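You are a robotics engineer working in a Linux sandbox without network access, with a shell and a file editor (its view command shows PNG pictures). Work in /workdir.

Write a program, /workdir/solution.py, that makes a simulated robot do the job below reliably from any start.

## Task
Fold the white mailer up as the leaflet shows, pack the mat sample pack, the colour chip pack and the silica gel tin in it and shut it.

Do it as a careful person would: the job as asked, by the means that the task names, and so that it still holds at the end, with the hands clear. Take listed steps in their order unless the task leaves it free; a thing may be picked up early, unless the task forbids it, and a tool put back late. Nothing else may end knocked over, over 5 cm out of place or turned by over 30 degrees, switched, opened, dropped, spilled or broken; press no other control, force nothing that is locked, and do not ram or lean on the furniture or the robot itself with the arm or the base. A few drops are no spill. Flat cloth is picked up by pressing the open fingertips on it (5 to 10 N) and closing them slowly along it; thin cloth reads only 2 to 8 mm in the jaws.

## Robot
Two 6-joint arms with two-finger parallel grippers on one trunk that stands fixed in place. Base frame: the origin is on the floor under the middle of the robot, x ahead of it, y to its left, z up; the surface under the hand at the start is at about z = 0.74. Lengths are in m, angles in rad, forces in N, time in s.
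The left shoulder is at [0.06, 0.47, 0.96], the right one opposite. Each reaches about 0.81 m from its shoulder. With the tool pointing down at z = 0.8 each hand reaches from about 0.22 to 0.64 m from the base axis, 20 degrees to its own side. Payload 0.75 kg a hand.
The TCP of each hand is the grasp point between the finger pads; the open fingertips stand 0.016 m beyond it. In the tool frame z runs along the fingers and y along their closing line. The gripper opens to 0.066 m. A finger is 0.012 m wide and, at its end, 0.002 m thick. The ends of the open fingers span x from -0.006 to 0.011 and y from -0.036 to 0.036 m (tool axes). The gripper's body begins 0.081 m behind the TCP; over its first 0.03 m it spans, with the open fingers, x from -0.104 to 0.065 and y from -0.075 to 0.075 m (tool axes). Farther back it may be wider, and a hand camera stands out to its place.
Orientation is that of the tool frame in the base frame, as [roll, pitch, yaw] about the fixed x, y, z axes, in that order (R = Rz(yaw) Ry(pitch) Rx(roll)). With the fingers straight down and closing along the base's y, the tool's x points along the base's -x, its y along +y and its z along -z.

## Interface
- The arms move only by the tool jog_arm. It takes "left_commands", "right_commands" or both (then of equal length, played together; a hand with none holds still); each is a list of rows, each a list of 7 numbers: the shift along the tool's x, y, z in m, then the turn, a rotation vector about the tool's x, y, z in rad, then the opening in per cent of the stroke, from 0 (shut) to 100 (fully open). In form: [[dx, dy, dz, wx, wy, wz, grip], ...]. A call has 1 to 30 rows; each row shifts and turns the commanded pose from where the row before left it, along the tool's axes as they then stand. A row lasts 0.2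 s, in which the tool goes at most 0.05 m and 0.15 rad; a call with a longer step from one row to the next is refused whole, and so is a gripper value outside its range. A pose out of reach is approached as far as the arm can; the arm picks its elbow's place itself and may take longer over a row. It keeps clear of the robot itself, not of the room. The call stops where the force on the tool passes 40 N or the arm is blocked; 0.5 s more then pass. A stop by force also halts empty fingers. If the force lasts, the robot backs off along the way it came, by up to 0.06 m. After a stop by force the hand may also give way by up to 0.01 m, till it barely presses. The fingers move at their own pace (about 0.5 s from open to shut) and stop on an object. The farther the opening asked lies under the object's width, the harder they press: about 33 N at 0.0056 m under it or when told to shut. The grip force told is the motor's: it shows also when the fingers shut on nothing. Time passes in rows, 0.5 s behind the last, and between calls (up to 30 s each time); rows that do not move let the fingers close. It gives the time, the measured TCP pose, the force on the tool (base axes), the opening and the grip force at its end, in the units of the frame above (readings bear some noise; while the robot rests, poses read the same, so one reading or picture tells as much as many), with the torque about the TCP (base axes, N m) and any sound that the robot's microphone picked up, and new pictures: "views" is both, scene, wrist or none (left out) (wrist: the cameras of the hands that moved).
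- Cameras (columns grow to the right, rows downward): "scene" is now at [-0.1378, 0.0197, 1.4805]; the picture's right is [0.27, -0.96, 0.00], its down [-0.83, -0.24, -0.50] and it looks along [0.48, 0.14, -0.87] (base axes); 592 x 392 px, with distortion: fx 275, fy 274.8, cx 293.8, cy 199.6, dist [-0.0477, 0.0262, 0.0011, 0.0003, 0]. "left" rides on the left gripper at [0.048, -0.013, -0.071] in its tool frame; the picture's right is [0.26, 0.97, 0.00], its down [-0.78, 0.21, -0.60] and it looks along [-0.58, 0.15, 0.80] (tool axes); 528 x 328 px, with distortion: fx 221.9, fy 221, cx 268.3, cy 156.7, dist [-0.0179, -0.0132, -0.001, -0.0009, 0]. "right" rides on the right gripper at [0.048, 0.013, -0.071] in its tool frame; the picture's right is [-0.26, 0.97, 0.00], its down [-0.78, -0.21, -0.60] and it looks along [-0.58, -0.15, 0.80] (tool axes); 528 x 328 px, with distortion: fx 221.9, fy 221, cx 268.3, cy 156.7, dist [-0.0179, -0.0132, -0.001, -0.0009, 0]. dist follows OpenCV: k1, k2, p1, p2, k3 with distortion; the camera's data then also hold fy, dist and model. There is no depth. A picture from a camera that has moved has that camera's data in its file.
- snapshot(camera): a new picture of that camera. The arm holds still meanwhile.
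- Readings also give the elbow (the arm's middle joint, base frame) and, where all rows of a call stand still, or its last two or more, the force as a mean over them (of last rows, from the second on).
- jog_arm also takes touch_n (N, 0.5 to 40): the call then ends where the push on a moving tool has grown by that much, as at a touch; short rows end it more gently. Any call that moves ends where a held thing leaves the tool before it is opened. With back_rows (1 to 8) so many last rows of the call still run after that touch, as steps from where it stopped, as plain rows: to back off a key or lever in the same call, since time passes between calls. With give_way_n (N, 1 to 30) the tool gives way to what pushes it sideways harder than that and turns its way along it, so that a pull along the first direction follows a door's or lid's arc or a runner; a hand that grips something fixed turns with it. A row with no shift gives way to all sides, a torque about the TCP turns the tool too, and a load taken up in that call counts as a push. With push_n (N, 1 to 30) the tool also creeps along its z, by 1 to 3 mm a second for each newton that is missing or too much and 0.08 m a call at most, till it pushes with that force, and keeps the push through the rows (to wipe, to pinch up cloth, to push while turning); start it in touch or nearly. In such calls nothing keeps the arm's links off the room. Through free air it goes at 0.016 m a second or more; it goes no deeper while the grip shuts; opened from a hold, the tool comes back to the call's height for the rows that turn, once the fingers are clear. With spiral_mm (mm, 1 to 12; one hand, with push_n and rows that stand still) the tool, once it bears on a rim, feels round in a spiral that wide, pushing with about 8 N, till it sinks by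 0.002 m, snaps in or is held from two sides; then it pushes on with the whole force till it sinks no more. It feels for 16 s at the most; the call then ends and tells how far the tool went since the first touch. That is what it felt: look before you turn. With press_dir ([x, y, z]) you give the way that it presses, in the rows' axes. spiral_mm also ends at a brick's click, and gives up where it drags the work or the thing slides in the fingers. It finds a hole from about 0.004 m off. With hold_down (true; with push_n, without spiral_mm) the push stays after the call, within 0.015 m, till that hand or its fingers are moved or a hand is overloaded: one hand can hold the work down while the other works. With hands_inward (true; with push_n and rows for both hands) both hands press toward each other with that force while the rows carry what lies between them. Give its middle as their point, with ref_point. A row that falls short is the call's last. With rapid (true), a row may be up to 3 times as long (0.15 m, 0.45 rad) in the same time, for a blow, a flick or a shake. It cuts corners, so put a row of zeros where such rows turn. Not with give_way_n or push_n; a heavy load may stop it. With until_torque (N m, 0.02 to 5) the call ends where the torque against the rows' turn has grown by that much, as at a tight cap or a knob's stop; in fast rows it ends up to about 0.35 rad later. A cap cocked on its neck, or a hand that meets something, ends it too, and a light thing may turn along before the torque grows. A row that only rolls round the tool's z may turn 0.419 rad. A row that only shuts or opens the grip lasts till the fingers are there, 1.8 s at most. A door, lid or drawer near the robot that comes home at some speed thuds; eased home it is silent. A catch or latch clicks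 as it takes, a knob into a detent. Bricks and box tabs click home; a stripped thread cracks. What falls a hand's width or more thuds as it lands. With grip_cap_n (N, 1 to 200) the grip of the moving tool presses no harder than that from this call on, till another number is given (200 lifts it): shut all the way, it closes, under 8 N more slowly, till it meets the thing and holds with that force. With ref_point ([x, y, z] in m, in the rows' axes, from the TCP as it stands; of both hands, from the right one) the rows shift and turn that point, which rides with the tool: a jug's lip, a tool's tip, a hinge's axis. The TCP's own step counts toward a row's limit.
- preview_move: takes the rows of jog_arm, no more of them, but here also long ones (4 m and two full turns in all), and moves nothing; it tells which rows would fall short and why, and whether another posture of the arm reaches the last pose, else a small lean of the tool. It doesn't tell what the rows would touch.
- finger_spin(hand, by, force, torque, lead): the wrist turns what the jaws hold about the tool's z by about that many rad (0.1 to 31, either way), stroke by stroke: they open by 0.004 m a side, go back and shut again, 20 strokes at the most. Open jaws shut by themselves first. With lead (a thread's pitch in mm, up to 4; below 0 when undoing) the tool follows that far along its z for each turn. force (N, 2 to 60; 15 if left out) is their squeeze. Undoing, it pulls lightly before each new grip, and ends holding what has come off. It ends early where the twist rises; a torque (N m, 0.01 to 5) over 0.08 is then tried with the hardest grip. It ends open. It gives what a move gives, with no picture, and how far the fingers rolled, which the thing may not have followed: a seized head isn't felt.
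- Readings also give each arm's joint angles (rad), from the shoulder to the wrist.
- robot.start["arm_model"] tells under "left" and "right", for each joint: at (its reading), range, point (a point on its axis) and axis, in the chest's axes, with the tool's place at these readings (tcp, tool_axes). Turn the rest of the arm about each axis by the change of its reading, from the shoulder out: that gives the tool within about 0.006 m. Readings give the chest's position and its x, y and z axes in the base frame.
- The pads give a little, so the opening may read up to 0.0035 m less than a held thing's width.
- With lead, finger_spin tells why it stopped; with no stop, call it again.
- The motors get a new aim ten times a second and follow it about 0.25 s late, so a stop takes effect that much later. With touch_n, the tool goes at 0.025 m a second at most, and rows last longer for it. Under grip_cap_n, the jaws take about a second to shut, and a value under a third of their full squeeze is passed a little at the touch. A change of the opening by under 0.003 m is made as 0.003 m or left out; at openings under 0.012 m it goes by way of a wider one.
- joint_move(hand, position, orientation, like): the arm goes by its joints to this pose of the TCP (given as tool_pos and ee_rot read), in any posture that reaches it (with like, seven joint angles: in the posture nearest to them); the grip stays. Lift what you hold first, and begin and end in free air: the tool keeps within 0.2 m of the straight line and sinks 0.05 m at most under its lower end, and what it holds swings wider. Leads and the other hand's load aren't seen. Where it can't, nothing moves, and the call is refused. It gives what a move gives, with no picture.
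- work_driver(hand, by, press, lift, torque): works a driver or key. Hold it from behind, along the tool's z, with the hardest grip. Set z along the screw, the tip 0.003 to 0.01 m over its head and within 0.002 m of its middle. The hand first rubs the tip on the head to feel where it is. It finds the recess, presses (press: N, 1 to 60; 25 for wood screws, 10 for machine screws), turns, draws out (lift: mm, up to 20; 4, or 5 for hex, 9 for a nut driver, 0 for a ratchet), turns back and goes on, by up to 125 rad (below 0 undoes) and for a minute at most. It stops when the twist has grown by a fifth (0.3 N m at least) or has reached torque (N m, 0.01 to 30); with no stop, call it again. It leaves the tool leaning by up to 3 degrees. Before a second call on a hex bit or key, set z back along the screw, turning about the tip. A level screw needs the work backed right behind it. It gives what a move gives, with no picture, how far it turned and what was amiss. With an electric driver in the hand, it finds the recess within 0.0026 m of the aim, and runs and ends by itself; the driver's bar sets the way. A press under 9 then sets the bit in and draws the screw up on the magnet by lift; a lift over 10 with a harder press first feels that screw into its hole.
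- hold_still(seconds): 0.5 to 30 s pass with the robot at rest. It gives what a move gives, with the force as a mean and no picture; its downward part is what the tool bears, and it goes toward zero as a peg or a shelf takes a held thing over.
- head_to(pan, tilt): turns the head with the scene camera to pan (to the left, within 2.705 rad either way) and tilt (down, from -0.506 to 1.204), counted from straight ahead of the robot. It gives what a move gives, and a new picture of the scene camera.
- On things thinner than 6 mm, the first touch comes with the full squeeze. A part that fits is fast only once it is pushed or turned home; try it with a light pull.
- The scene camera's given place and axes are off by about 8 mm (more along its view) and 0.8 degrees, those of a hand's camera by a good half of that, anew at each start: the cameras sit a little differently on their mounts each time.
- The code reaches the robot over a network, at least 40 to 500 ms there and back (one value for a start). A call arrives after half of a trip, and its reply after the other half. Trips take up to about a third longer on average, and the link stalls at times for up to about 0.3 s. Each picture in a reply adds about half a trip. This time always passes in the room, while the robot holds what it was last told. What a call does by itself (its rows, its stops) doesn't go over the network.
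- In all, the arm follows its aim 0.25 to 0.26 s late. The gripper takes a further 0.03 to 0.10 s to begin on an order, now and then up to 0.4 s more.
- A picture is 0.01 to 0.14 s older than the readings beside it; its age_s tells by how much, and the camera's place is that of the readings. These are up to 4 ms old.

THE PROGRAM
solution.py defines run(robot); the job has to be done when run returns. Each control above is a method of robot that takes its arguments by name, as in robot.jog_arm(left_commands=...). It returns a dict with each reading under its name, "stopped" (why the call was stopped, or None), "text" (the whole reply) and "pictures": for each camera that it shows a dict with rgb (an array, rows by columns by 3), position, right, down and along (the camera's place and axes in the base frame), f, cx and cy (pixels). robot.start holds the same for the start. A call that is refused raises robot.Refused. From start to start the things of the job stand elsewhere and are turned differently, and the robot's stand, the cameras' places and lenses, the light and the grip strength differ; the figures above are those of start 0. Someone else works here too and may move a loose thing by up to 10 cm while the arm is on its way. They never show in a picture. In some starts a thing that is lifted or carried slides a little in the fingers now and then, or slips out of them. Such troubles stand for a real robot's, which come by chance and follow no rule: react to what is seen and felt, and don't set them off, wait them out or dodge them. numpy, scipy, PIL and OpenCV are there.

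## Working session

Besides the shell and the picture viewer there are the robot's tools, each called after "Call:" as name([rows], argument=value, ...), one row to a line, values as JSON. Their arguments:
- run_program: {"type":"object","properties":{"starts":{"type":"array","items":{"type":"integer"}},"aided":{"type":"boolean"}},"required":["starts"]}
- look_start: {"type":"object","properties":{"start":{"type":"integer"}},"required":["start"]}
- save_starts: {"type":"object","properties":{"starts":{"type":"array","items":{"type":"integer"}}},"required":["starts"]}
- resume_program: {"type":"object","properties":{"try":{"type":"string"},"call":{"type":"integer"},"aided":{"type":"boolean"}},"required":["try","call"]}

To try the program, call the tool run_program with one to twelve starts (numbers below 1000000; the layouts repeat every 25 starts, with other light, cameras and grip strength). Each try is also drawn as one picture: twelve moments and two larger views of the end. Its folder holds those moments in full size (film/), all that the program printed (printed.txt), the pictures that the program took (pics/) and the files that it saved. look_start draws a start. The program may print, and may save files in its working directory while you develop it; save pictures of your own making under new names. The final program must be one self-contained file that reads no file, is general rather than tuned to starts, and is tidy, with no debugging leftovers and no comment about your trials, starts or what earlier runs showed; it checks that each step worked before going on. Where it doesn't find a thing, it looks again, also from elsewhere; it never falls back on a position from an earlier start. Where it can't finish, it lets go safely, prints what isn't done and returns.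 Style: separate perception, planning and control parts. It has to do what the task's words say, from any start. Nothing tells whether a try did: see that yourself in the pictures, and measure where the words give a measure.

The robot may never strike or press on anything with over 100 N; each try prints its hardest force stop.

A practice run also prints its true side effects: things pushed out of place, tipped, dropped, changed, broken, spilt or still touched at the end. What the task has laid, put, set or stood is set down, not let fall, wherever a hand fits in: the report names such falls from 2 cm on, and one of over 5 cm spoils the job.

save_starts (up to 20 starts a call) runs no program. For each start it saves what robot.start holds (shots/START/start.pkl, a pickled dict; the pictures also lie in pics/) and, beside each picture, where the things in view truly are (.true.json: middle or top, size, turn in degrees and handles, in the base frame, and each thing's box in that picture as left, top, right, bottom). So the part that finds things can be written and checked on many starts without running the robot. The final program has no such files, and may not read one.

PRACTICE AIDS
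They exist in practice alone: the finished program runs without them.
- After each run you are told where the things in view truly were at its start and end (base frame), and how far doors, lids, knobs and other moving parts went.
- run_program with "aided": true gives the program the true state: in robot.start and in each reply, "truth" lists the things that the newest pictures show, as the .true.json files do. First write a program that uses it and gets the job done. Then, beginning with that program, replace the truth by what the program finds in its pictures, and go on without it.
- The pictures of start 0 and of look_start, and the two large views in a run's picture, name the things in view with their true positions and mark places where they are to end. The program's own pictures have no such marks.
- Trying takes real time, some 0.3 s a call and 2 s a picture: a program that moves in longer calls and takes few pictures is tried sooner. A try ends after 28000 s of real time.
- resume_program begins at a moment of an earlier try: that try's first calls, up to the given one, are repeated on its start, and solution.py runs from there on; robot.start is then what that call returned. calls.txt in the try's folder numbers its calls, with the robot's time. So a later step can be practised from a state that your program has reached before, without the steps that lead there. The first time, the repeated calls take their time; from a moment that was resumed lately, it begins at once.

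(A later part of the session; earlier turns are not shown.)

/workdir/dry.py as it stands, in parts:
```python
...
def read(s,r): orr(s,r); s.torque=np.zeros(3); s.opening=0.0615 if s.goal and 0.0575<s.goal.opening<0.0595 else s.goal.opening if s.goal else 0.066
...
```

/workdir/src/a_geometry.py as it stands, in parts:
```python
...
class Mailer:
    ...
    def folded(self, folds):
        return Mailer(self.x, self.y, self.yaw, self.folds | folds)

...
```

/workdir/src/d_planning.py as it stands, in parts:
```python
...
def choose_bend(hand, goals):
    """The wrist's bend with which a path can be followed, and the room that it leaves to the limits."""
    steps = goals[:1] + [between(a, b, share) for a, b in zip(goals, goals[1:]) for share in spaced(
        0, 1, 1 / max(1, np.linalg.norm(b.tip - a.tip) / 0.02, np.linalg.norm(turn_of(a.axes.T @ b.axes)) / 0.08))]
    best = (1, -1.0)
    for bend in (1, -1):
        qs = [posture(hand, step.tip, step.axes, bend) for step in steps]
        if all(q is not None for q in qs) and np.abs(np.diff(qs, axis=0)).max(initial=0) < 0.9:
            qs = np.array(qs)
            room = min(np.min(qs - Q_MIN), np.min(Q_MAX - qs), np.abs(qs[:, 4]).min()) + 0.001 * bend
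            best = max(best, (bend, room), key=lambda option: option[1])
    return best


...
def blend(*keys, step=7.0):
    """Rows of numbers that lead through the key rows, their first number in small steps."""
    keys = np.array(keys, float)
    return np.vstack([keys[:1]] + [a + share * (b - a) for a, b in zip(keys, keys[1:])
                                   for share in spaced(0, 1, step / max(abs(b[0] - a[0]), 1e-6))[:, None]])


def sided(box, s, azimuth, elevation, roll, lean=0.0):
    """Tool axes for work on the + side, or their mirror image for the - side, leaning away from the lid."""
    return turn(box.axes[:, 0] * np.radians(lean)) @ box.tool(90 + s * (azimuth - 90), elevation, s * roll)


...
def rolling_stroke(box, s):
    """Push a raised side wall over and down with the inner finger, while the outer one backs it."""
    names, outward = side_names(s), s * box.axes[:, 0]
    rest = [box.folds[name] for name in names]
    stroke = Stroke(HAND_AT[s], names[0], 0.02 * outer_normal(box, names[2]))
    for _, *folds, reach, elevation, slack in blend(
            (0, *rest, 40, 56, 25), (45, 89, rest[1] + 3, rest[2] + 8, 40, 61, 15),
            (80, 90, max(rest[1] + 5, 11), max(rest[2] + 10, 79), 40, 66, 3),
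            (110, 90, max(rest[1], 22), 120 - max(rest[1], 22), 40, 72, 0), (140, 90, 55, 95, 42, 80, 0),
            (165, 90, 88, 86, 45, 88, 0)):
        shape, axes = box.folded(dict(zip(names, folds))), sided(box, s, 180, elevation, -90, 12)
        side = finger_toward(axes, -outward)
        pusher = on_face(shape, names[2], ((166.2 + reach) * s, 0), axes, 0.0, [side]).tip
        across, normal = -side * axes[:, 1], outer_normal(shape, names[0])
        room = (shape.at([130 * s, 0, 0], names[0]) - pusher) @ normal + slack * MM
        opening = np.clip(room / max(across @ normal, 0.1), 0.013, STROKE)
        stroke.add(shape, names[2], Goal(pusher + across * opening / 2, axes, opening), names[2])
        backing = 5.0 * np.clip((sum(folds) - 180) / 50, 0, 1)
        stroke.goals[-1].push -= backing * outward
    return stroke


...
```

```bash
cd /workdir && cat src/e_job.py && cat exp.py && cat dev.py && cat mk.sh lg.sh
```

```text
# ======================================================================================
# The job
# ======================================================================================

class Job:
    def __init__(self, robot):
        self.hands = Hands(robot)
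        self.arms = self.hands.arms
        self.box = None

    # ------------------------------------------------------------------------ getting ready

    def travel(self, hand, goal, *onward, load=0.0):
        """Bring a hand through free air to a goal, in a posture that suits the goals after it."""
        arm, other = self.arms[hand], self.arms[OTHER[hand]]
        obstacles = [hand_cloud(other.hand, *other.pose, other.opening)] + ([self.box.cloud()] if self.box else [])
        travel, bend = Travel(hand, arm.opening, np.vstack(obstacles), load), choose_bend(hand, [goal, *onward])[0]
        for detour in (False, True):
            try:
                for station, station_bend in travel.plan(arm.joints, goal, bend, detour):
                    self.hands.jump(hand, station, station_bend)
                return
            except Refusal:
                if detour:
                    raise

    def park(self):
        for hand in SIDE:
            self.travel(hand, parked(hand))

    def find_flat_blank(self):
        for pan, tilt in ((0.0, 0.98), (0.35, 0.9), (-0.35, 0.9), (0.0, 0.7)):
            view = self.hands.look_from_head(pan, tilt)
            blank, score = find_blank(view)
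            if score > 0.6:
                self.box = Fit([view], blank, doubt=(10 * MM, 0.06), widths=(4, 3, 2.5)).mailer
                return
        raise Trouble('the flat mailer is not to be seen')

    def calibrate(self):
        """Learn the arms' errors from pictures of the flat blank in various postures."""
        outlooks = ((0, 88, 0, 0.27), (-25, 62, 90, 0.24), (20, 60, 140, 0.25), (25, 62, -90, 0.24),
                    (-20, 60, -140, 0.25), (-35, 72, 0, 0.26), (0, 75, 60, 0.26), (0, 75, -60, 0.26))
        for hand, arm in self.arms.items():
            used = 0
            for outlook in outlooks:
                goal = viewpoint(hand, self.box.at([0, 50, 0]), *outlook)
                if goal is None or used == 6:
                    continue
                self.travel(hand, goal)
                picture = self.hands.picture(hand)
                blank = self.hands.calibration.add(hand, picture, arm.q, arm.seat(picture), arm.opening, self.box)
                if blank is not None:
                    self.box, used = blank, used + 1
            self.travel(hand, parked(hand))
            if used < 3:
                raise Trouble(f'the {hand} camera does not make out the blank')

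    def locate_blank(self):
        """Find the flat blank again through both hands' cameras."""
        views = []
        for hand in SIDE:
            goal = viewpoint(hand, self.box.at([0, 30, 0]), -15, 85, 0, 0.3)
            self.travel(hand, goal.but(opening=STROKE))
            views.append(self.hands.look(hand))
        self.box = Fit(views, self.box, doubt=(15 * MM, 0.1), widths=(20, 12, 8, 5, 3, 2.5)).mailer

    def sight(self, hand):
        """Correct the mailer's pose by a look from where a hand is."""
        view = self.hands.look(hand)
        keep(self, view)
        loose = [name for name, fold in self.box.folds.items() if fold > 5]
        fit = Fit([view], self.box, loose, doubt=(8 * MM, 0.05), widths=(20, 12, 8, 5, 3, 2.5), fold_doubt=4.0)
        self.box = fit.mailer
        sighted(self, fit)

    def slide_blank(self, target):
        """Press on the blank with both hands and take it toward a target pose."""
        places, tools, poses = plan_slide(self.box, target)
        paths = {hand: pressing(self.box.at(places[hand]), tools[hand]) for hand in SIDE}
        for hand, path in paths.items():
            self.travel(hand, path[0].but(UP * 0.03), *path)
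        self.hands.move(paths, pace=0.012)
        self.bear_down(17.0, *SIDE)
        pressed = {hand: self.arms[hand].goal for hand in SIDE}
        held = {hand: self.box.local(self.arms[hand].pose[0]) for hand in SIDE}
        self.hands.move({hand: [pressed[hand].but(pose.at(held[hand]) - self.box.at(held[hand])) for pose in poses]
                         for hand in SIDE}, pace=0.012)
        for _ in range(3):
            lags = {hand: (poses[-1].at(held[hand]) - self.arms[hand].pose[0]) * [1, 1, 0] for hand in SIDE}
            if max(map(np.linalg.norm, lags.values())) < 2.5 * MM:
                break
            self.hands.move({hand: [self.arms[hand].goal.but(np.clip(lags[hand], -0.012, 0.012))] for hand in SIDE},
                            pace=0.004)
        self.release(*SIDE)
        self.box = poses[-1]

    def release(self, *hands):
        """Ease off where the fingertips are, then lift them."""
        paths = {}
        for hand in hands:
            eased = self.arms[hand].goal.but(tip=self.arms[hand].pose[0], push=np.zeros(3))
            paths[hand] = [eased, eased.but(UP * 0.006), eased.but(UP * 0.06)]
        self.hands.move(paths, pace=0.015)

    def bear_down(self, force, *hands):
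        """Press with about that force from where the fingertips come to rest."""
        for share in (0.5, 1.0):
            self.hands.move({hand: [self.arms[hand].goal.but(tip=self.arms[hand].pose[0], push=-UP * force * share)]
                             for hand in hands})

    def hold(self, hand, place, axes, force=20.0, opening=0.0):
        path = pressing(self.box.at([*place, CARD]), axes, opening)
        above = path[0].but(UP * 0.06)
        self.travel(hand, above, *path)
        self.hands.go(hand, above, above, path[0], pace=0.015)
        self.hands.go(hand, *path, pace=0.01)
        self.bear_down(force, hand)

    def pinch_up(self, hand, name, place, azimuth, tilt, squeeze):
        """Start a fold: one finger bears on the card, the other grips the flap's edge and tilts it up.

        The jaws are kept from closing so far that the first finger could wedge itself into the crease.
        """
        arm, panel = self.arms[hand], PANELS[name]
        edge = np.max(panel.outline @ panel.outward[:2])
        span, narrow = (edge - panel.outward[:2] @ place) * MM, (edge - panel.outward @ panel.pivot - 0.9) * MM
        for look in (True, False):
            foot, upright = self.box.at([*place, CARD]), self.box.tool(azimuth, 90)
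            outward = self.box.axes @ panel.outward
            landing = pinching(foot + UP * 2.7 * MM, outward, upright, -5.0, STROKE)
            if look:
                self.travel(hand, landing.but(UP * 0.06), landing, pinching(foot, outward, upright, tilt, span))
                self.hands.go(hand, landing.but(UP * 0.06))
                self.sight(hand)
        self.hands.go(hand, landing.but(UP * 0.03), landing.but(UP * 0.005), pace=0.008)
        self.hands.settle(hand)
        self.hands.go(hand, landing.but(-UP * 1.5 * MM), pace=0.004)
        self.bear_down(31.0, hand)
        pressed = arm.goal
        for slant in np.arange(-4.4, 1.5, 0.5):
            rocked = pressed.but(-UP * np.radians(slant + 5) * STROKE / 2,
                                 axes=pinching(foot, outward, upright, slant, STROKE).axes)
            self.hands.go(hand, rocked)
            if arm.torque @ np.cross(outward, UP) < -0.35:
                break
        foot = foot + arm.pose[0] - pinching(foot, outward, upright, slant, STROKE).tip
        push = pressed.push - 2.5 * outward
        shut = pinching(foot, outward, upright, slant, span).but(opening=narrow, push=push)
        self.hands.go(hand, shut, shut, shut, grip_cap_n=squeeze)
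        gripped = arm.opening
        e0 = err(self, hand)
        foot = foot + arm.pose[0] - pinching(foot, outward, upright, slant, gripped).tip
        if narrow + 0.5 * MM < gripped < STROKE - 0.6 * MM:
            try:
                self.hands.go(hand, *[pinching(foot, outward, upright, angle, gripped).but(opening=narrow, push=push)
                                      for angle in spaced(slant, tilt, 3)], pace=0.008)
                self.hands.wait(15)
            except Trouble:
                pass
        log('  pinch', name, round(slant, 1), round(gripped * 1000, 1), e0, round(arm.opening * 1000, 1), self.hands.robot.last[hand+'_grasp_force'], err(self, hand))
        widening = arm.goal.axes[:, 1] * finger_toward(arm.goal.axes, outward) * (STROKE - arm.opening) / 2
        opened = arm.goal.but(tip=arm.pose[0] + widening, push=-UP * 3, opening=STROKE)
        self.hands.go(hand, opened, grip_cap_n=200)
        clear = opened.but(-0.012 * opened.axes[:, 2], push=np.zeros(3))
        self.hands.go(hand, clear, clear.but(UP * 0.06), pace=0.012)
        self.box = self.box.folded({name: 0.47 * tilt})

    def reach(self, stroke):
        way_in = stroke.way_in()
        self.travel(stroke.hand, *way_in, *stroke.goals)
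        self.hands.go(stroke.hand, *way_in[:-1], pace=0.01)
        self.hands.settle(stroke.hand, 1.5 * MM)
        self.hands.go(stroke.hand, way_in[-1], pace=0.008)

    def overbend(self, stroke, seconds, leave):
        """Bend a crease well past its place and hold it there, so that it stays near its place."""
        self.hands.go(stroke.hand, *stroke.goals, pace=0.008)
        self.hands.wait(seconds)
        see(self, stroke.hand, 'held ' + stroke.crease)
        back = stroke.way_back()
        self.hands.go(stroke.hand, *back, *[back[-1].but(self.box.axes @ shift * MM) for shift in leave], pace=0.015)
        self.box = self.box.folded({stroke.crease: resting(min(stroke.folds[-1], 143))})

    def carry(self, hand, pack, target):
        plan = plan_carry(hand, pack, target)
        if plan is None:
            raise Trouble(f'the {pack.name} is out of reach')
        grip, lay = gripping(pack, plan[1], plan[0]), gripping(target, plan[2], plan[0])
        self.travel(hand, grip.but(UP * 0.09), grip)
        self.hands.go(hand, grip.but(UP * 0.03), pace=0.015)
        self.hands.settle(hand)
        self.hands.go(hand, grip, pace=0.008)
        self.hands.go(hand, grip.but(opening=0), grip_cap_n=20)
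        log('  grip', plan, self.arms[hand].opening, err(self, hand))
        self.hands.go(hand, grip.but(UP * 0.07, opening=0), pace=0.015)
        self.travel(hand, lay.but(UP * 0.07), lay)
        self.hands.go(hand, lay.but(UP * 0.02, opening=0), lay.but(opening=0), pace=0.01)
        self.hands.go(hand, lay, grip_cap_n=200)
        self.hands.go(hand, lay.but(UP * 0.09), pace=0.015)

    def draw_near(self, hand, pack):
        """Press on a pack that lies too far out, and slide it toward the shoulder."""
        path = pressing(pack.origin + UP * pack.size[2], pointing(bearing(hand, pack.origin) - 35 * SIDE[hand], 55))
        way = 0.1 * unit((shoulder(hand) - pack.origin) * [1, 1, 0])
        self.travel(hand, path[0].but(UP * 0.04), *path, path[-1].but(way))
        self.hands.go(hand, *path, pace=0.01)
        self.bear_down(12.0, hand)
        self.hands.go(hand, self.arms[hand].goal.but(way), pace=0.01)
        self.release(hand)
RESUME='053_start7/mark_ears+.pkl'
def chk(J):
    if globals().get('DRY'): return
    t=[t for t in J.hands.robot.last['truth'] if t['name']=='white mailer'][0]; assert np.hypot(t['centre'][0]-J.box.x,t['centre'][1]-J.box.y)<0.02,'moved'
def true_pack(J,name):
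    if globals().get('DRY'): return Pack(name,0.55,-0.254,2.06)
    J.hands.picture('scene'); T={t['name']:t for t in J.hands.robot.last['truth']}; t=T[name]; b=T['white mailer']['centre']; log(t['centre'],t['yaw'])
    return Pack(name,t['centre'][0]+J.box.x-b[0],t['centre'][1]+J.box.y-b[1],np.radians(t['yaw']))
def clear(J):
    J.draw_near('right',true_pack(J,'mat sample pack')); J.travel('right',parked('right')); p=true_pack(J,'mat sample pack'); J.carry('right',p,Pack(p.name,0.42,-0.43,0)); true_pack(J,p.name); mark(J,'clear')
def prop(J):
    H=J.hands; B=J.box
    J.hold('left',(-45,-100),B.tool(0,62,-90),8); see(J,'left','rocked')
    S=back_stroke(B,9,74); J.reach(S); see(J,'right','under'); chk(J)
    J.release('left'); see(J,'right','propped')
    J.hold('left',(-30,-15),B.tool(30,70,90)); see(J,'right','holding')
    J.overbend(S,10,[(90,5,0),(90,5,60)]); J.release('left'); see(J,'right','back'); true_box(J); chk(J); J.sight('left'); true_box(J); mark(J,'prop')
def front(J):
    H=J.hands; B=J.box
    J.hold('left',(-50,30),B.tool(-8,62,105),26)
    S=front_stroke(J.box); J.reach(S); J.overbend(S,20,[(0,-5,60)]); see(J,'right','front'); log(err(J,'left')); J.release('left'); true_box(J); chk(J); J.sight('right'); B=true_box(J); mark(J,'front')
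def back(J):
    H=J.hands; B=look_true(J)
    J.travel('right',parked('right'))
    J.hold('left',(-145,-25),B.tool(15,52,-45),31)
    S=back_stroke(J.box,J.box.folds['back']-4,153); J.reach(S); see(J,'right','under'); J.overbend(S,20,[(90,10,0),(90,10,50)]); J.release('left'); see(J,'right','back'); true_box(J); views(J,'back'); mark(J,'back')
def ears(J,s):
    H=J.hands; B=J.box; h=HAND_AT[s]
    J.travel(h,parked(h)); J.hold(OTHER[h],(-45*s,0),sided(B,s,30,80,90))
    for wall in ('front','back'):
        S=ear_stroke(J.box,wall,s); J.reach(S); J.overbend(S,15,[(50*s,0,30),(60*s,0,80)]); see(J,h,wall+' ear'); chk(J); true_box(J)
    J.release(OTHER[h]); H.go(OTHER[h],J.arms[OTHER[h]].goal.but(UP*0.04)); views(J,'ears'+MARK[s]); mark(J,'ears'+MARK[s])
def roll(J,s):
    H=J.hands; B=J.box; h=HAND_AT[s]; only=tuple(side_names(s))+('front','back')
    J.hold(OTHER[h],(-92*s,-5),sided(B,-s,180,93,-90,12),22,STROKE)
    S=raising_stroke(B,s); J.reach(S); J.overbend(S,10,[(25*s,0,5),(40*s,0,40)]); see(J,h,'raised',only); J.box=J.box.folded({'top'+MARK[s]:7,'inner'+MARK[s]:38}); B=true_box(J); mark(J,'raised')
    S=rolling_stroke(B,s); J.reach(S)
    for i in range(0,len(S.goals),4): H.go(h,*S.goals[i:i+4],pace=0.008); see(J,h,f'roll {i} '+' '.join(f'{v:.0f}' for v in S.plan[min(i+3,len(S.goals)-1)])+f' w{J.arms[h].opening*1000:.0f}',only)
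    g=J.arms[h].goal; H.go(h,g.but(opening=0)); H.wait(3); see(J,h,f'squeeze w{J.arms[h].opening*1000:.1f}',only); mark(J,'squeezed')
    H.go(h,g.but(opening=0.04,push=np.zeros(3))); H.wait(2); see(J,h,'open',only)
def exp(J):
    roll(J,1)


# ---------------------------------------------------------------- development harness
import pickle, os, time, traceback
np.set_printoptions(precision=1, suppress=True, linewidth=220)
_f = open('log.txt', 'w')
def log(*a): print(*a, file=_f, flush=True)
TN={'front wall':'front','back wall':'back','lid':'lid','tuck flap':'tuck'}
for _w,_m in (('left','-'),('right','+')):
    for _a,_b in (('outer wall','outer'),('wall top','top'),('inner wall','inner'),('front ear','front ear'),('back ear','back ear'),('lid wing','wing')): TN[f'{_w} {_a}']=_b+_m
def true_folds(r): return {TN[t['name'][13:]]:t['now'] for t in r.get('truth') or [] if t['name'][13:] in TN and 'now' in t}
def tru(r,only=None):
    o=[f"box {np.array(t['centre'])*1000} {t['yaw']:.0f} t{t['tilt']}" for t in r.get('truth') or [] if t['name']=='white mailer']
    return ' '.join(o+sorted(f"{k.replace(' ear','E')}={v:.0f}" for k,v in true_folds(r).items() if abs(v)>0.7 and (only is None or any(k.startswith(x) for x in only))))
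class Proxy:
    def __init__(s,robot,n=0): s.robot=robot; s.n=n; s.start=robot.start; s.Refused=robot.Refused; s.last=robot.start; s.pic=None
    def __getattr__(s,name):
        def f(**k):
            r=getattr(s.robot,name)(**k); s.n+=1; s.last=r
            if r.get('pictures'): s.pic=r
            ex=[l[:200] for l in r['text'].split('\n') if l and not l.startswith(('clock','left_','right_','chest','head','left joints','right joints','stops so'))]
            if ex and name!='snapshot': log('   !',s.n,*ex)
            return r
        return f
def keep(J,view,tag=''):
    """store a view with the truth for offline work"""
    pickle.dump(dict(picture=view.picture,place=view.place,axes=view.axes,doubt=view.doubt,truth=J.hands.robot.last.get('truth'),box=(J.box.x,J.box.y,J.box.yaw,J.box.folds) if J.box else None,
        arms={h:(a.pose,a.opening) for h,a in J.arms.items()}),open(f'view{J.hands.robot.n:03d}{tag}.pkl','wb'))
def err(J,h):
    a=J.arms[h]; p,R=a.pose; return f"{h[0]} e{J.box.axes.T@(p-a.goal.tip)*1000} F{J.box.axes.T@a.force}"
def flat(o):
    if isinstance(o,dict): return {k:flat(v) for k,v in o.items()}
    if type(o) in (list,tuple): return type(o)(flat(v) for v in o)
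    if type(o).__name__ in ('Goal','Mailer','Pack'): return ('OBJ',type(o).__name__,flat(o.__dict__))
    return o
def unflat(o):
    if isinstance(o,dict): return {k:unflat(v) for k,v in o.items()}
    if type(o) is tuple and len(o)==3 and isinstance(o[0],str) and o[0]=='OBJ':
        x=object.__new__(globals()[o[1]]); x.__dict__.update(unflat(o[2])); return x
    if type(o) in (list,tuple): return type(o)(unflat(v) for v in o)
    return o
def mark(J,name):
    n=J.hands.robot.n
    pickle.dump(flat(dict(n=n,job={k:v for k,v in J.__dict__.items() if k not in('hands','arms')},cal=J.hands.calibration.__dict__,arms={h:{k:v for k,v in a.__dict__.items() if k!='calibration'} for h,a in J.arms.items()})),open(f'mark_{name}.pkl','wb'))
    log('== mark',name,n)
def run(robot):
    t0=time.time(); P=Proxy(robot); J=Job(P)
    if RESUME:
        s=unflat(pickle.load(open('/workdir/runs/'+RESUME,'rb'))); P.n=s['n']; J.__dict__.update(s['job']); J.hands.calibration.__dict__.update(s['cal'])
        for h,a in J.arms.items(): a.__dict__.update(s['arms'][h])
    try: exp(J)
    except Exception: log(traceback.format_exc()[-900:])
    log('calls',P.n,'time',round(time.time()-t0))
RESUME=None
def true_box(J):
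    r=J.hands.robot.last
    if globals().get('DRY'): return J.box
    t=[t for t in r['truth'] if t['name']=='white mailer'][0]
    J.box=J.box.folded(true_folds(r)).placed(t['centre'][0]-0.0005,t['centre'][1]-0.003,np.radians(t['yaw'])); return J.box
def sighted(J,fit):
    r=J.hands.robot.last; t=[t for t in r.get('truth') or [] if t['name']=='white mailer']
    if t:
        t=t[0]; F=true_folds(r); b=fit.mailer
        log(f"   sight {fit.agreeing}/{fit.expected} d({(b.x-t['centre'][0])*1000:.1f},{(b.y-t['centre'][1])*1000:.1f},{np.degrees(wrap(b.yaw-np.radians(t['yaw']))):.1f})",*[f"{k.replace(' ear','E')}:{b.folds[k]:.0f}/{v:.0f}" for k,v in F.items() if abs(b.folds[k]-v)>3])
def see(J,h,tag,only=None): J.hands.picture('scene'); log(tag,err(J,h),tru(J.hands.robot.last,only))
def look_true(J): J.hands.picture('scene'); return true_box(J)
def views(J,tag):
    if globals().get('DRY'): return
    for h in SIDE:
        g=viewpoint(h,J.box.at([-25*SIDE[h],20,30]),-15,80,0,0.29); J.travel(h,g); J.hands.go(h,g.but(opening=STROKE)); keep(J,J.hands.look(h),tag+h); true_box(J); J.travel(h,parked(h))
    keep(J,View(J.hands.picture('scene')),tag+'scene'); log(tag,tru(J.hands.robot.last)); true_box(J)
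_add=Stroke.add
def _add2(s,shape,*a,**k):
    _add(s,shape,*a,**k); m=s.crease[-1]
    if s.crease.startswith('outer'): s.__dict__.setdefault('plan',[]).append([shape.folds[n+m] for n in ('outer','top','inner')])
Stroke.add=_add2
cd /workdir; cat src/[a-e]_*.py dev.py "$@" > solution.py; python -m pyflakes solution.py 2>/dev/null | grep -v 'imported but\|redefinition' ; python -c "import ast;ast.parse(open('solution.py').read())"
cd /workdir; d=$(ls -d runs/* | tail -1); echo $d; ln -sfn $d last; cat $d/log.txt
```

```bash
cd /workdir && cat src/c_control.py && cat dry.py
```

```text
# ======================================================================================
# Control
# ======================================================================================

GIVE = np.array([11, 2.6, 2.5, 12, 4, 30]) * 1e-3         # rad by which a joint yields to 1 N m
STICK = np.array([2.2, 3.2, 2.2, 2.4, 2.8, 2.2]) * 1e-3   # rad by which friction holds it back
GRIND = np.array([0, 1.25, 1.1, 0, 0, 0]) * 1e-3          # and how that grows per N m of load


def weight_torques(hand, q):
    _, tool, axes, points = linkage(hand, q)
    base, elbow, wrist = points[0], points[2], points[3]
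    masses = np.array([0.79, 0.32, 0.41, 0.115, 0.65])
    centres = np.array([base + 0.72 * (elbow - base), elbow + 0.35 * (wrist - elbow),
                        elbow + 0.85 * (wrist - elbow), wrist + 0.047 * tool[:, 2],
                        wrist + 0.1 * tool[:, 2] - 0.015 * tool[:, 0]])
    moments = np.cross(centres[None] - points[:, None], -9.81 * UP) * masses[None, :, None]
    return np.sum(np.einsum('jmk,jk->jm', moments, axes) * np.triu(np.ones((6, 5)), -1), 1)


class Goal:
    """Where the fingertips are to be, how far apart (None: as they are), and how they push."""

    def __init__(self, tip, axes, opening=None, push=(0.0, 0.0, 0.0)):
        self.tip, self.axes = np.array(tip, float), axes
        self.opening, self.push = opening, np.array(push, float)

    def but(self, shift=(0.0, 0.0, 0.0), **changes):
        values = dict(tip=self.tip + shift, axes=self.axes, opening=self.opening, push=self.push)
        return Goal(**(values | changes))


class Arm:
    """One arm's state, and the commands that make up for its sag, friction and offsets."""

    def __init__(self, hand, calibration):
        self.hand, self.calibration = hand, calibration
        self.goal = self.command = self.aim = None
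        self.drag, self.effort, self.trim, self.bend = np.zeros(6), np.zeros(6), np.zeros(6), 1

    def read(self, reply):
        self.tcp = np.array(reply[self.hand + '_tool_pos'], float)
        self.tool = Rotation.from_euler('xyz', reply[self.hand + '_ee_rot']).as_matrix()
        self.opening, self.force = reply[self.hand + '_opening'], np.array(reply[self.hand + '_contact_force'])
        self.torque = np.array(reply[self.hand + '_torque'])
        coarse = np.delete(reply[self.hand + '_joint angles'], 2)
        fine = inverse(self.hand, self.tcp, self.tool, np.copysign(1, coarse[4]))
        self.q = fine if fine is not None and np.abs(fine - coarse).max() < 0.012 else coarse

    @property
    def joints(self):
        return self.q + self.calibration.offsets[self.hand]

    @property
    def pose(self):
        """The fingertips' measured place and the tool's axes."""
        tcp, axes = forward(self.hand, self.joints)
        return tcp + axes @ TIP, axes

    def start_over(self):
        """After a stop the commanded pose is the measured one."""
        self.command, self.aim = (self.tcp, self.tool), self.joints
        self.goal = Goal(*self.pose, self.goal.opening)

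    def seat(self, picture):
        """The camera's given pose in the tool frame."""
        place, axes = given_pose(picture)
        return self.tool.T @ (place - self.tcp), self.tool.T @ axes

    def solve(self, goal):
        q = posture(self.hand, goal.tip, goal.axes, self.bend)
        if q is None:
            raise Trouble(f'the {self.hand} hand does not reach {np.round(goal.tip, 3)}')
        return q

    def order(self, q, push):
        """The joint command that brings the arm from its last aim to rest at q, pushing so."""
        tcp, tool, axes, points = linkage(self.hand, q)
        effort = np.cross(axes, tcp + tool @ TIP - points) @ push
        load = weight_torques(self.hand, q) - effort
        self.drag = np.clip(self.drag + (q - self.aim + GIVE * (effort - self.effort)) / 0.002, -1, 1)
        self.aim, self.effort = q, effort
        return (q - self.calibration.offsets[self.hand] + self.trim - GIVE * load
                + self.drag * (STICK + GRIND * np.abs(load)))

    def row_to(self, goal):
        """The jog row to a near goal. What exceeds a row's limits is left to the next one."""
        place, axes = forward(self.hand, self.order(self.solve(goal), goal.push))
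        shift, twist = self.command[1].T @ (place - self.command[0]), turn_of(self.command[1].T @ axes)
        share = min(1.0, 0.049 / (np.linalg.norm(shift) + 1e-9), 0.148 / (np.linalg.norm(twist) + 1e-9))
        shift, twist = shift * share, twist * share
        self.command = self.command[0] + self.command[1] @ shift, self.command[1] @ turn(twist)
        self.goal = goal
        return [*map(float, shift), *map(float, twist), float(np.clip(100 * goal.opening / STROKE, 0, 100))]


def between(start, end, share):
    return Goal(start.tip + share * (end.tip - start.tip),
                start.axes @ turn(share * turn_of(start.axes.T @ end.axes)),
                end.opening, start.push + share * (end.push - start.push))


class Refusal(Trouble):
    """The robot did not take a call, and nothing has moved."""


class Hands:
    """Moves the two arms in true coordinates and takes the pictures."""

    def __init__(self, robot):
        self.robot, self.calibration = robot, Calibration()
        self.arms = {hand: Arm(hand, self.calibration) for hand in SIDE}
        self.heard = ''
        self.take(robot.start)

    def take(self, reply):
        if 'left_tool_pos' in reply:
            for arm in self.arms.values():
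                arm.read(reply)
        self.heard += reply.get('text', '')
        return reply

    def call(self, control, **arguments):
        try:
            return self.take(getattr(self.robot, control)(**arguments))
        except self.robot.Refused as refusal:
            raise Refusal(f'{control} was refused: {refusal}') from None

    def jump(self, hand, goal, bend):
        """Go through free air by the joints. This also makes the commanded pose known."""
        arm = self.arms[hand]
        arm.aim, arm.trim, arm.bend = arm.joints, np.zeros(6), bend
        q = arm.order(arm.solve(goal), goal.push)
        place, axes = forward(hand, q)
        reply = self.call('joint_move', hand=hand, position=place.tolist(), like=np.insert(q, 2, 0.0).tolist(),
                          orientation=Rotation.from_matrix(axes).as_euler('xyz').tolist())
        arm.command, arm.goal = (place, axes), goal.but(opening=arm.goal.opening if arm.goal else STROKE)
        self.check(reply, [hand])

    def check(self, reply, moved):
        if reply['stopped'] or 'approached as far' in reply['text']:
            for hand in SIDE:
                if hand in moved or hand + ' hand' in (reply['stopped'] or ''):
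                    self.arms[hand].start_over()
            raise Trouble(f'a move ended early: {reply["stopped"] or "out of reach"}')

    def move(self, paths, pace=0.025, **options):
        """Follow lists of goals on straight lines, both hands in step; pace is in metres a row."""
        last = {hand: self.arms[hand].goal for hand in paths}
        steps = {hand: [] for hand in paths}
        for index in range(max(map(len, paths.values()))):
            ends = {hand: path[min(index, len(path) - 1)] for hand, path in paths.items()}
            ends = {hand: end.but(opening=last[hand].opening) if end.opening is None else end
                    for hand, end in ends.items()}
            length = max(max(np.linalg.norm(end.tip - last[hand].tip) / pace,
                             np.linalg.norm(turn_of(last[hand].axes.T @ end.axes)) / min(0.11, 8 * pace),
                             np.linalg.norm(end.push - last[hand].push) / 4) for hand, end in ends.items())
            for hand, end in ends.items():
                steps[hand] += [between(last[hand], end, share) for share in spaced(0, 1, 1 / max(length, 1))]
            last = ends
        for hand, goals in steps.items():
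            postures = [self.arms[hand].aim] + [self.arms[hand].solve(goal) for goal in goals]
            if np.abs(np.diff(postures, axis=0)).max() > 0.9:
                raise Trouble(f'the {hand} wrist would have to turn over')
        rows = {hand: [self.arms[hand].row_to(goal) for goal in goals] for hand, goals in steps.items()}
        for first in range(0, len(next(iter(rows.values()))), 30):
            reply = self.call('jog_arm', **{hand + '_commands': rows[hand][first:first + 30] for hand in rows},
                              **options)
            self.check(reply, rows)

    def go(self, hand, *goals, **options):
        self.move({hand: list(goals)}, **options)

    def settle(self, hand, within=1.0 * MM):
        """In free air, trim the joints' commands until the fingertips rest at their goal."""
        arm = self.arms[hand]
        for _ in range(3):
            if np.linalg.norm(arm.pose[0] - arm.goal.tip) < within:
                break
            arm.trim = arm.trim + 0.8 * np.clip(arm.aim - arm.joints, -0.015, 0.015)
            self.go(hand, arm.goal)

    def wait(self, seconds):
        self.call('hold_still', seconds=seconds)

    def picture(self, camera):
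        return self.call('snapshot', camera=camera)['pictures'][camera]

    def look(self, hand):
        arm, picture = self.arms[hand], self.picture(hand)
        return self.calibration.view(hand, picture, arm.q, arm.seat(picture))

    def look_from_head(self, pan, tilt):
        return View(self.call('head_to', pan=pan, tilt=tilt)['pictures']['scene'])
# dry run of solution.py's exp with a perfect robot: python dry.py
import os,sys,pickle; os.makedirs('/tmp/dry',exist_ok=True); os.chdir('/tmp/dry')
G={}; exec(compile(open('/workdir/solution.py').read(),'solution.py','exec'),G); exec(open('/workdir/hand.py').read(),G); np=G['np']
class Fake:
    class Refused(Exception): pass
    def __init__(s): s.d=pickle.load(open('/workdir/shots/7/start.pkl','rb')); s.d['text']=''; s.start=s.d
    def __getattr__(s,n): return lambda **k: dict(s.d,pictures={} if n in('jog_arm','joint_move') else s.d['pictures'])
H=G['Hands']; om=H.move; A=G['Arm']; oro=A.row_to; trace=[]; JOB=[]
oi=G['Job'].__init__
def init(s,r): oi(s,r); JOB.append(s)
G['Job'].__init__=init
Go=G['Goal']; ob=Go.but; Go.shape=None
def but(s,*a,**k):
    g=ob(s,*a,**k)
    if np.linalg.norm(g.tip-s.tip)<0.0005 or 'push' in k: g.shape=s.shape
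    return g
Go.but=but
oa=G['Stroke'].add
def add(s,shape,*a,**k): oa(s,shape,*a,**k); s.goals[-1].shape=shape
G['Stroke'].add=add
obt=G['between']
def between(a,b,t):
    g=obt(a,b,t)
    if b.shape is not None: g.shape=b.shape if a.shape is None else b.shape.folded({k:a.shape.folds[k]*(1-t)+v*t for k,v in b.shape.folds.items()})
    return g
G['between']=between
def row_to(s,g): trace.append((s.hand,g,s.solve(g))); return oro(s,g)
A.row_to=row_to
def move(s,paths,*a,**k):
    trace.clear(); cur={h:x.goal for h,x in s.arms.items()}; om(s,paths,*a,**k)
    T={h:[t for t in trace if t[0]==h] for h in paths}; n=len(next(iter(T.values()))); W={}; last=None
    for i in list(range(0,n,2))+[n-1]:
        for h in T: cur[h]=T[h][i][1]
        last=next((cur[h].shape for h in T if cur[h].shape is not None),last and last.folded({k:min(v,max(JOB[0].box.folds[k],0.6*v)) for k,v in last.folds.items()}) if False else None)
        shape=last or JOB[0].box
        for h in cur:
            if cur[h] is None: continue
            for key,d in G['clearance'](h,cur[h],shape).items():
                if d<{'tip':-3,'fing':1}.get(key[0],6) and d<W.get((h[0],)+key,(99,))[0]: W[(h[0],)+key]=(round(d),i)
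        d,kk=G['hand_gap'](cur['left'],cur['right'])
        if d<15 and d<W.get(('gap',),(99,))[0]: W['gap',]=(d,i)
    q=np.array([t[2] for t in trace]); room=min(np.min(q-G['Q_MIN']),np.min(G['Q_MAX']-q),np.abs(q[:,4]).min())
    if W or room<0.09:
        f=sys._getframe(1); f=f.f_back if f.f_code.co_name=='go' else f
        print(f' call {s.robot.n} {f.f_code.co_name}:{f.f_lineno} n{n} room {room:.2f}',' '.join(f"{'/'.join(k)}:{d}@{i}" for k,(d,i) in sorted(W.items(),key=lambda t:t[1])[:7]))
H.move=move
osw=H.jump
def swing(s,h,goal,onward):
    a=s.arms[h]; q0=a.aim if a.goal is not None else None; osw(s,h,goal,onward)
    if q0 is None: return
    W={}; q1=a.aim; o=s.arms[G['OTHER'][h]].goal
    for i,t in enumerate(np.linspace(0,1,14)):
        p,R=G['forward'](h,q0+t*(q1-q0)); g=Go(p+R@G['TIP'],R,a.goal.opening)
        for key,d in G['clearance'](h,g,JOB[0].box).items():
            if d<20 and d<W.get(key,(99,))[0]: W[key]=(round(d),i)
        if o is not None:
            d,kk=G['hand_gap'](*((g,o) if h=='left' else (o,g)))
            if d<35 and d<W.get(('gap',),(99,))[0]: W['gap',]=(d,i)
    if W: f=sys._getframe(2); print(f' JUMP {s.robot.n} {h} {f.f_code.co_name}:{f.f_lineno}',' '.join(f"{'/'.join(k)}:{d}@{i}" for k,(d,i) in sorted(W.items(),key=lambda t:t[1])[:5]))
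H.jump=swing
A.joints=property(lambda s:s.aim if s.aim is not None else s.q)
A.pose=property(lambda s:(s.goal.tip,s.goal.axes) if s.goal else (np.zeros(3),np.eye(3)))
orr=A.read
def read(s,r): orr(s,r); s.torque=np.zeros(3); s.opening=0.0615 if s.goal and 0.0575<s.goal.opening<0.0595 else s.goal.opening if s.goal else 0.066
A.read=read
G['DRY']=True; G['see']=lambda *a:None; G['Job'].sight=lambda s,h:None; G['err']=lambda J,h:''; G['log']=lambda *a: print(*a) if len(sys.argv)>1 or 'Trace' in str(a) or 'rror' in str(a) or 'Trouble' in str(a) else None; G['run'](Fake())
```

```bash
cd /workdir && python - <<'E'
import re
p='src/d_planning.py'; s=open(p).read()
s=s.replace("""np.abs(qs[:, 4]).min()) + 0.001 * bend
            best = max(best, (bend, room), key=lambda option: option[1])""","""np.abs(qs[:, 4]).min())
            best = max(best, (bend, room if bend > 0 else 0.15 * room), key=lambda option: option[1])""")
s=s.replace("""    for _, *folds, reach, elevation, slack in blend(
            (0, *rest, 40, 56, 25), (45, 89, rest[1] + 3, rest[2] + 8, 40, 61, 15),
            (80, 90, max(rest[1] + 5, 11), max(rest[2] + 10, 79), 40, 66, 3),
            (110, 90, max(rest[1], 22), 120 - max(rest[1], 22), 40, 72, 0), (140, 90, 55, 95, 42, 80, 0),
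            (165, 90, 88, 86, 45, 88, 0)):
        shape, axes = box.folded(dict(zip(names, folds))), sided(box, s, 180, elevation, -90, 12)""","""    for _, *folds, reach, elevation, roll, slack in blend(
            (0, *rest, 40, 58, -72, 25), (45, 89, rest[1] + 3, rest[2] + 8, 40, 61, -76, 15),
            (80, 90, max(rest[1] + 5, 11), max(rest[2] + 10, 79), 40, 66, -80, 3),
            (110, 90, max(rest[1], 22), 120 - max(rest[1], 22), 40, 72, -86, 0), (140, 90, 55, 95, 42, 80, -90, 0),
            (165, 90, 88, 86, 45, 88, -90, 0)):
        shape, axes = box.folded(dict(zip(names, folds))), sided(box, s, 180, elevation, roll, 12)""")
open(p,'w').write(s)
E
sh mk.sh exp.py; python dry.py | grep -v 'pinch_up.*tip/\|bear_down\|release' | grep -v 'ear.:-*[01]@[0-9]*$'
```

```text
                           ~~~~~~~^^^
  File "solution.py", line 1307, in reach
    self.hands.go(stroke.hand, *way_in[:-1], pace=0.01)
    ~~~~~~~~~~~~~^^^^^^^^^^^^^^^^^^^^^^^^^^^^^^^^^^^^^^
  File "solution.py", line 755, in go
    self.move({hand: list(goals)}, **options)
    ~~~~~~~~~^^^^^^^^^^^^^^^^^^^^^^^^^^^^^^^^
  File "/workdir/dry.py", line 30, in move
    trace.clear(); cur={h:x.goal for h,x in s.arms.items()}; om(s,paths,*a,**k)
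                                                             ~~^^^^^^^^^^^^^^^^
  File "solution.py", line 745, in move
    postures = [self.arms[hand].aim] + [self.arms[hand].solve(goal) for goal in goals]
                                        ~~~~~~~~~~~~~~~~~~~~~^^^^^^
  File "solution.py", line 656, in solve
    raise Trouble(f'the {self.hand} hand does not reach {np.round(goal.tip, 3)}')
Trouble: the right hand does not reach [ 0.4 -0.2  0.9]
```

Call:
resume_program(try="053_start7", call=319, aided=true)

```text
start 7: the program ran to its end; ended at 748 s after 18 calls; force stops 0; side effects: sm box is still touched; picture: runs/056_start7/film.png
truly, at the start (base frame, m): white mailer middle [0.354, 0.041, 0.741], turned -92.0 degrees; mat sample pack middle [0.621, -0.254, 0.748], turned 118.0 degrees; white mailer inside top [0.358, 0.041, 0.743], turned -92.0 degrees; colour chip pack middle [0.417, 0.331, 0.748], turned -97.0 degrees; silica gel tin middle [0.554, 0.305, 0.748], turned -56.0 degrees; white mailer left inner wall middle [0.36, 0.237, 0.741], turned to 0.0 degrees (shut 90.0, open 0.0); white mailer right front ear middle [0.269, -0.075, 0.741], turned to -0.0 degrees (shut 90.0, open 0.0); white mailer right outer wall middle [0.351, -0.088, 0.741], turned to -0.0 degrees (shut 90.0, open 0.0); white mailer left wall top middle [0.359, 0.204, 0.741], turned to 0.0 degrees (shut 90.0, open 0.0); white mailer right wall top middle [0.35, -0.122, 0.741], turned to 0.0 degrees (shut 90.0, open 0.0); white mailer right inner wall middle [0.349, -0.155, 0.741], turned to 0.0 degrees (shut 90.0, open 0.0); white mailer front wall middle [0.272, 0.043, 0.741], turned to -0.0 degrees (shut 90.0, open 0.0); white mailer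 left back ear middle [0.439, 0.156, 0.741], turned to 0.0 degrees (shut 90.0, open 0.0); white mailer left outer wall middle [0.358, 0.17, 0.741], turned to -0.0 degrees (shut 90.0, open 0.0); white mailer left lid wing middle [0.522, 0.145, 0.741], turned to 0.0 degrees (shut 90.0, open 0.0); white mailer right back ear middle [0.433, -0.079, 0.741], turned to 0.0 degrees (shut 90.0, open 0.0)
truly, at the end (base frame, m): white mailer middle [0.416, 0.004, 0.741], turned -90.0 degrees; mat sample pack middle [0.424, -0.427, 0.748], turned 0.0 degrees; white mailer inside top [0.42, 0.004, 0.743], turned -90.0 degrees; colour chip pack middle [0.417, 0.331, 0.748], turned -97.0 degrees; silica gel tin middle [0.554, 0.305, 0.748], turned -56.0 degrees; white mailer left outer wall middle [0.417, 0.133, 0.742], turned to 0.0 degrees (shut 90.0, open 0.0); white mailer left front ear middle [0.356, 0.122, 0.769], turned to -0.6 degrees (shut 90.0, open 0.0); white mailer left back ear middle [0.456, 0.103, 0.776], turned to 80.6 degrees (shut 90.0, open 0.0); white mailer left wall top middle [0.417, 0.167, 0.742], turned to 1.0 degrees (shut 90.0, open 0.0); white mailer right inner wall middle [0.416, -0.136, 0.825], turned to 34.2 degrees (shut 90.0, open 0.0); white mailer front wall middle [0.356, 0.004, 0.771], turned to 74.8 degrees (shut 90.0, open 0.0); white mailer left inner wall middle [0.417, 0.199, 0.751], turned to 16.7 degrees (shut 90.0, open 0.0); white mailer back wall middle [0.477, 0.004, 0.771], turned to 73.5 degrees (shut 90.0, open 0.0); white mailer right wall top middle [0.416, -0.134, 0.792], turned to 4.5 degrees (shut 90.0, open 0.0); white mailer right lid wing middle [0.49, -0.106, 0.851], turned to 5.3 degrees (shut 90.0, open 0.0);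 white mailer left lid wing middle [0.493, 0.113, 0.851], turned to 0.0 degrees (shut 90.0, open 0.0)
truly, parts that move: white mailer left inner wall turns from 90 (shut) to 0 (open) degrees: 0 at the start, 0 to 16.7 on the way, 16.7 at the end; white mailer right front ear turns from 90 (shut) to 0 (open) degrees: -0 at the start, -0 to 98.4 on the way, 93.9 at the end; white mailer right outer wall turns from 90 (shut) to 0 (open) degrees: -0 at the start, -0 to 92.4 on the way, 51.2 at the end; white mailer left wall top turns from 90 (shut) to 0 (open) degrees: 0 at the start, 0 to 1 on the way, 1 at the end; white mailer right wall top turns from 90 (shut) to 0 (open) degrees: 0 at the start, -4.9 to 15.1 on the way, 4.5 at the end; white mailer right inner wall turns from 90 (shut) to 0 (open) degrees: 0 at the start, 0 to 60.9 on the way, 34.2 at the end; white mailer front wall turns from 90 (shut) to 0 (open) degrees: -0 at the start, -0 to 74.8 on the way, 74.8 at the end; white mailer left back ear turns from 90 (shut) to 0 (open) degrees: 0 at the start, 0 to 80.7 on the way, 80.6 at the end
```

```bash
cd /workdir && sh lg.sh
```

```text
runs/056_start7
held outer+ r e[-4.2 -3.3  1.7] F[0.5 0.9 3.4] box [416.   4. 741.] -90 t0 back=74 front=75 inner+=61 inner-=17 lid=9 top-=1 wing+=5
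raised r e[-3.4 -2.9 -0.2] F[-0.7  0.3 -2.7] box [416.   4. 741.] -90 t0 back=74 front=75 inner+=34 outer+=51 top+=4
== mark raised 336
 1396, in run
    try: exp(J)
         ~~~^^^
  File "solution.py", line 1463, in exp
    roll(J,1)
    ~~~~^^^^^
  File "solution.py", line 1458, in roll
    S=rolling_stroke(B,s); J.reach(S)
                           ~~~~~~~^^^
  File "solution.py", line 1307, in reach
    self.hands.go(stroke.hand, *way_in[:-1], pace=0.01)
    ~~~~~~~~~~~~~^^^^^^^^^^^^^^^^^^^^^^^^^^^^^^^^^^^^^^
  File "solution.py", line 755, in go
    self.move({hand: list(goals)}, **options)
    ~~~~~~~~~^^^^^^^^^^^^^^^^^^^^^^^^^^^^^^^^
  File "solution.py", line 745, in move
    postures = [self.arms[hand].aim] + [self.arms[hand].solve(goal) for goal in goals]
                                        ~~~~~~~~~~~~~~~~~~~~~^^^^^^
  File "solution.py", line 656, in solve
    raise Trouble(f'the {self.hand} hand does not reach {np.round(goal.tip, 3)}')
<run_path>.Trouble: the right hand does not reach [ 0.4 -0.2  0.9]

calls 337 time 25
```

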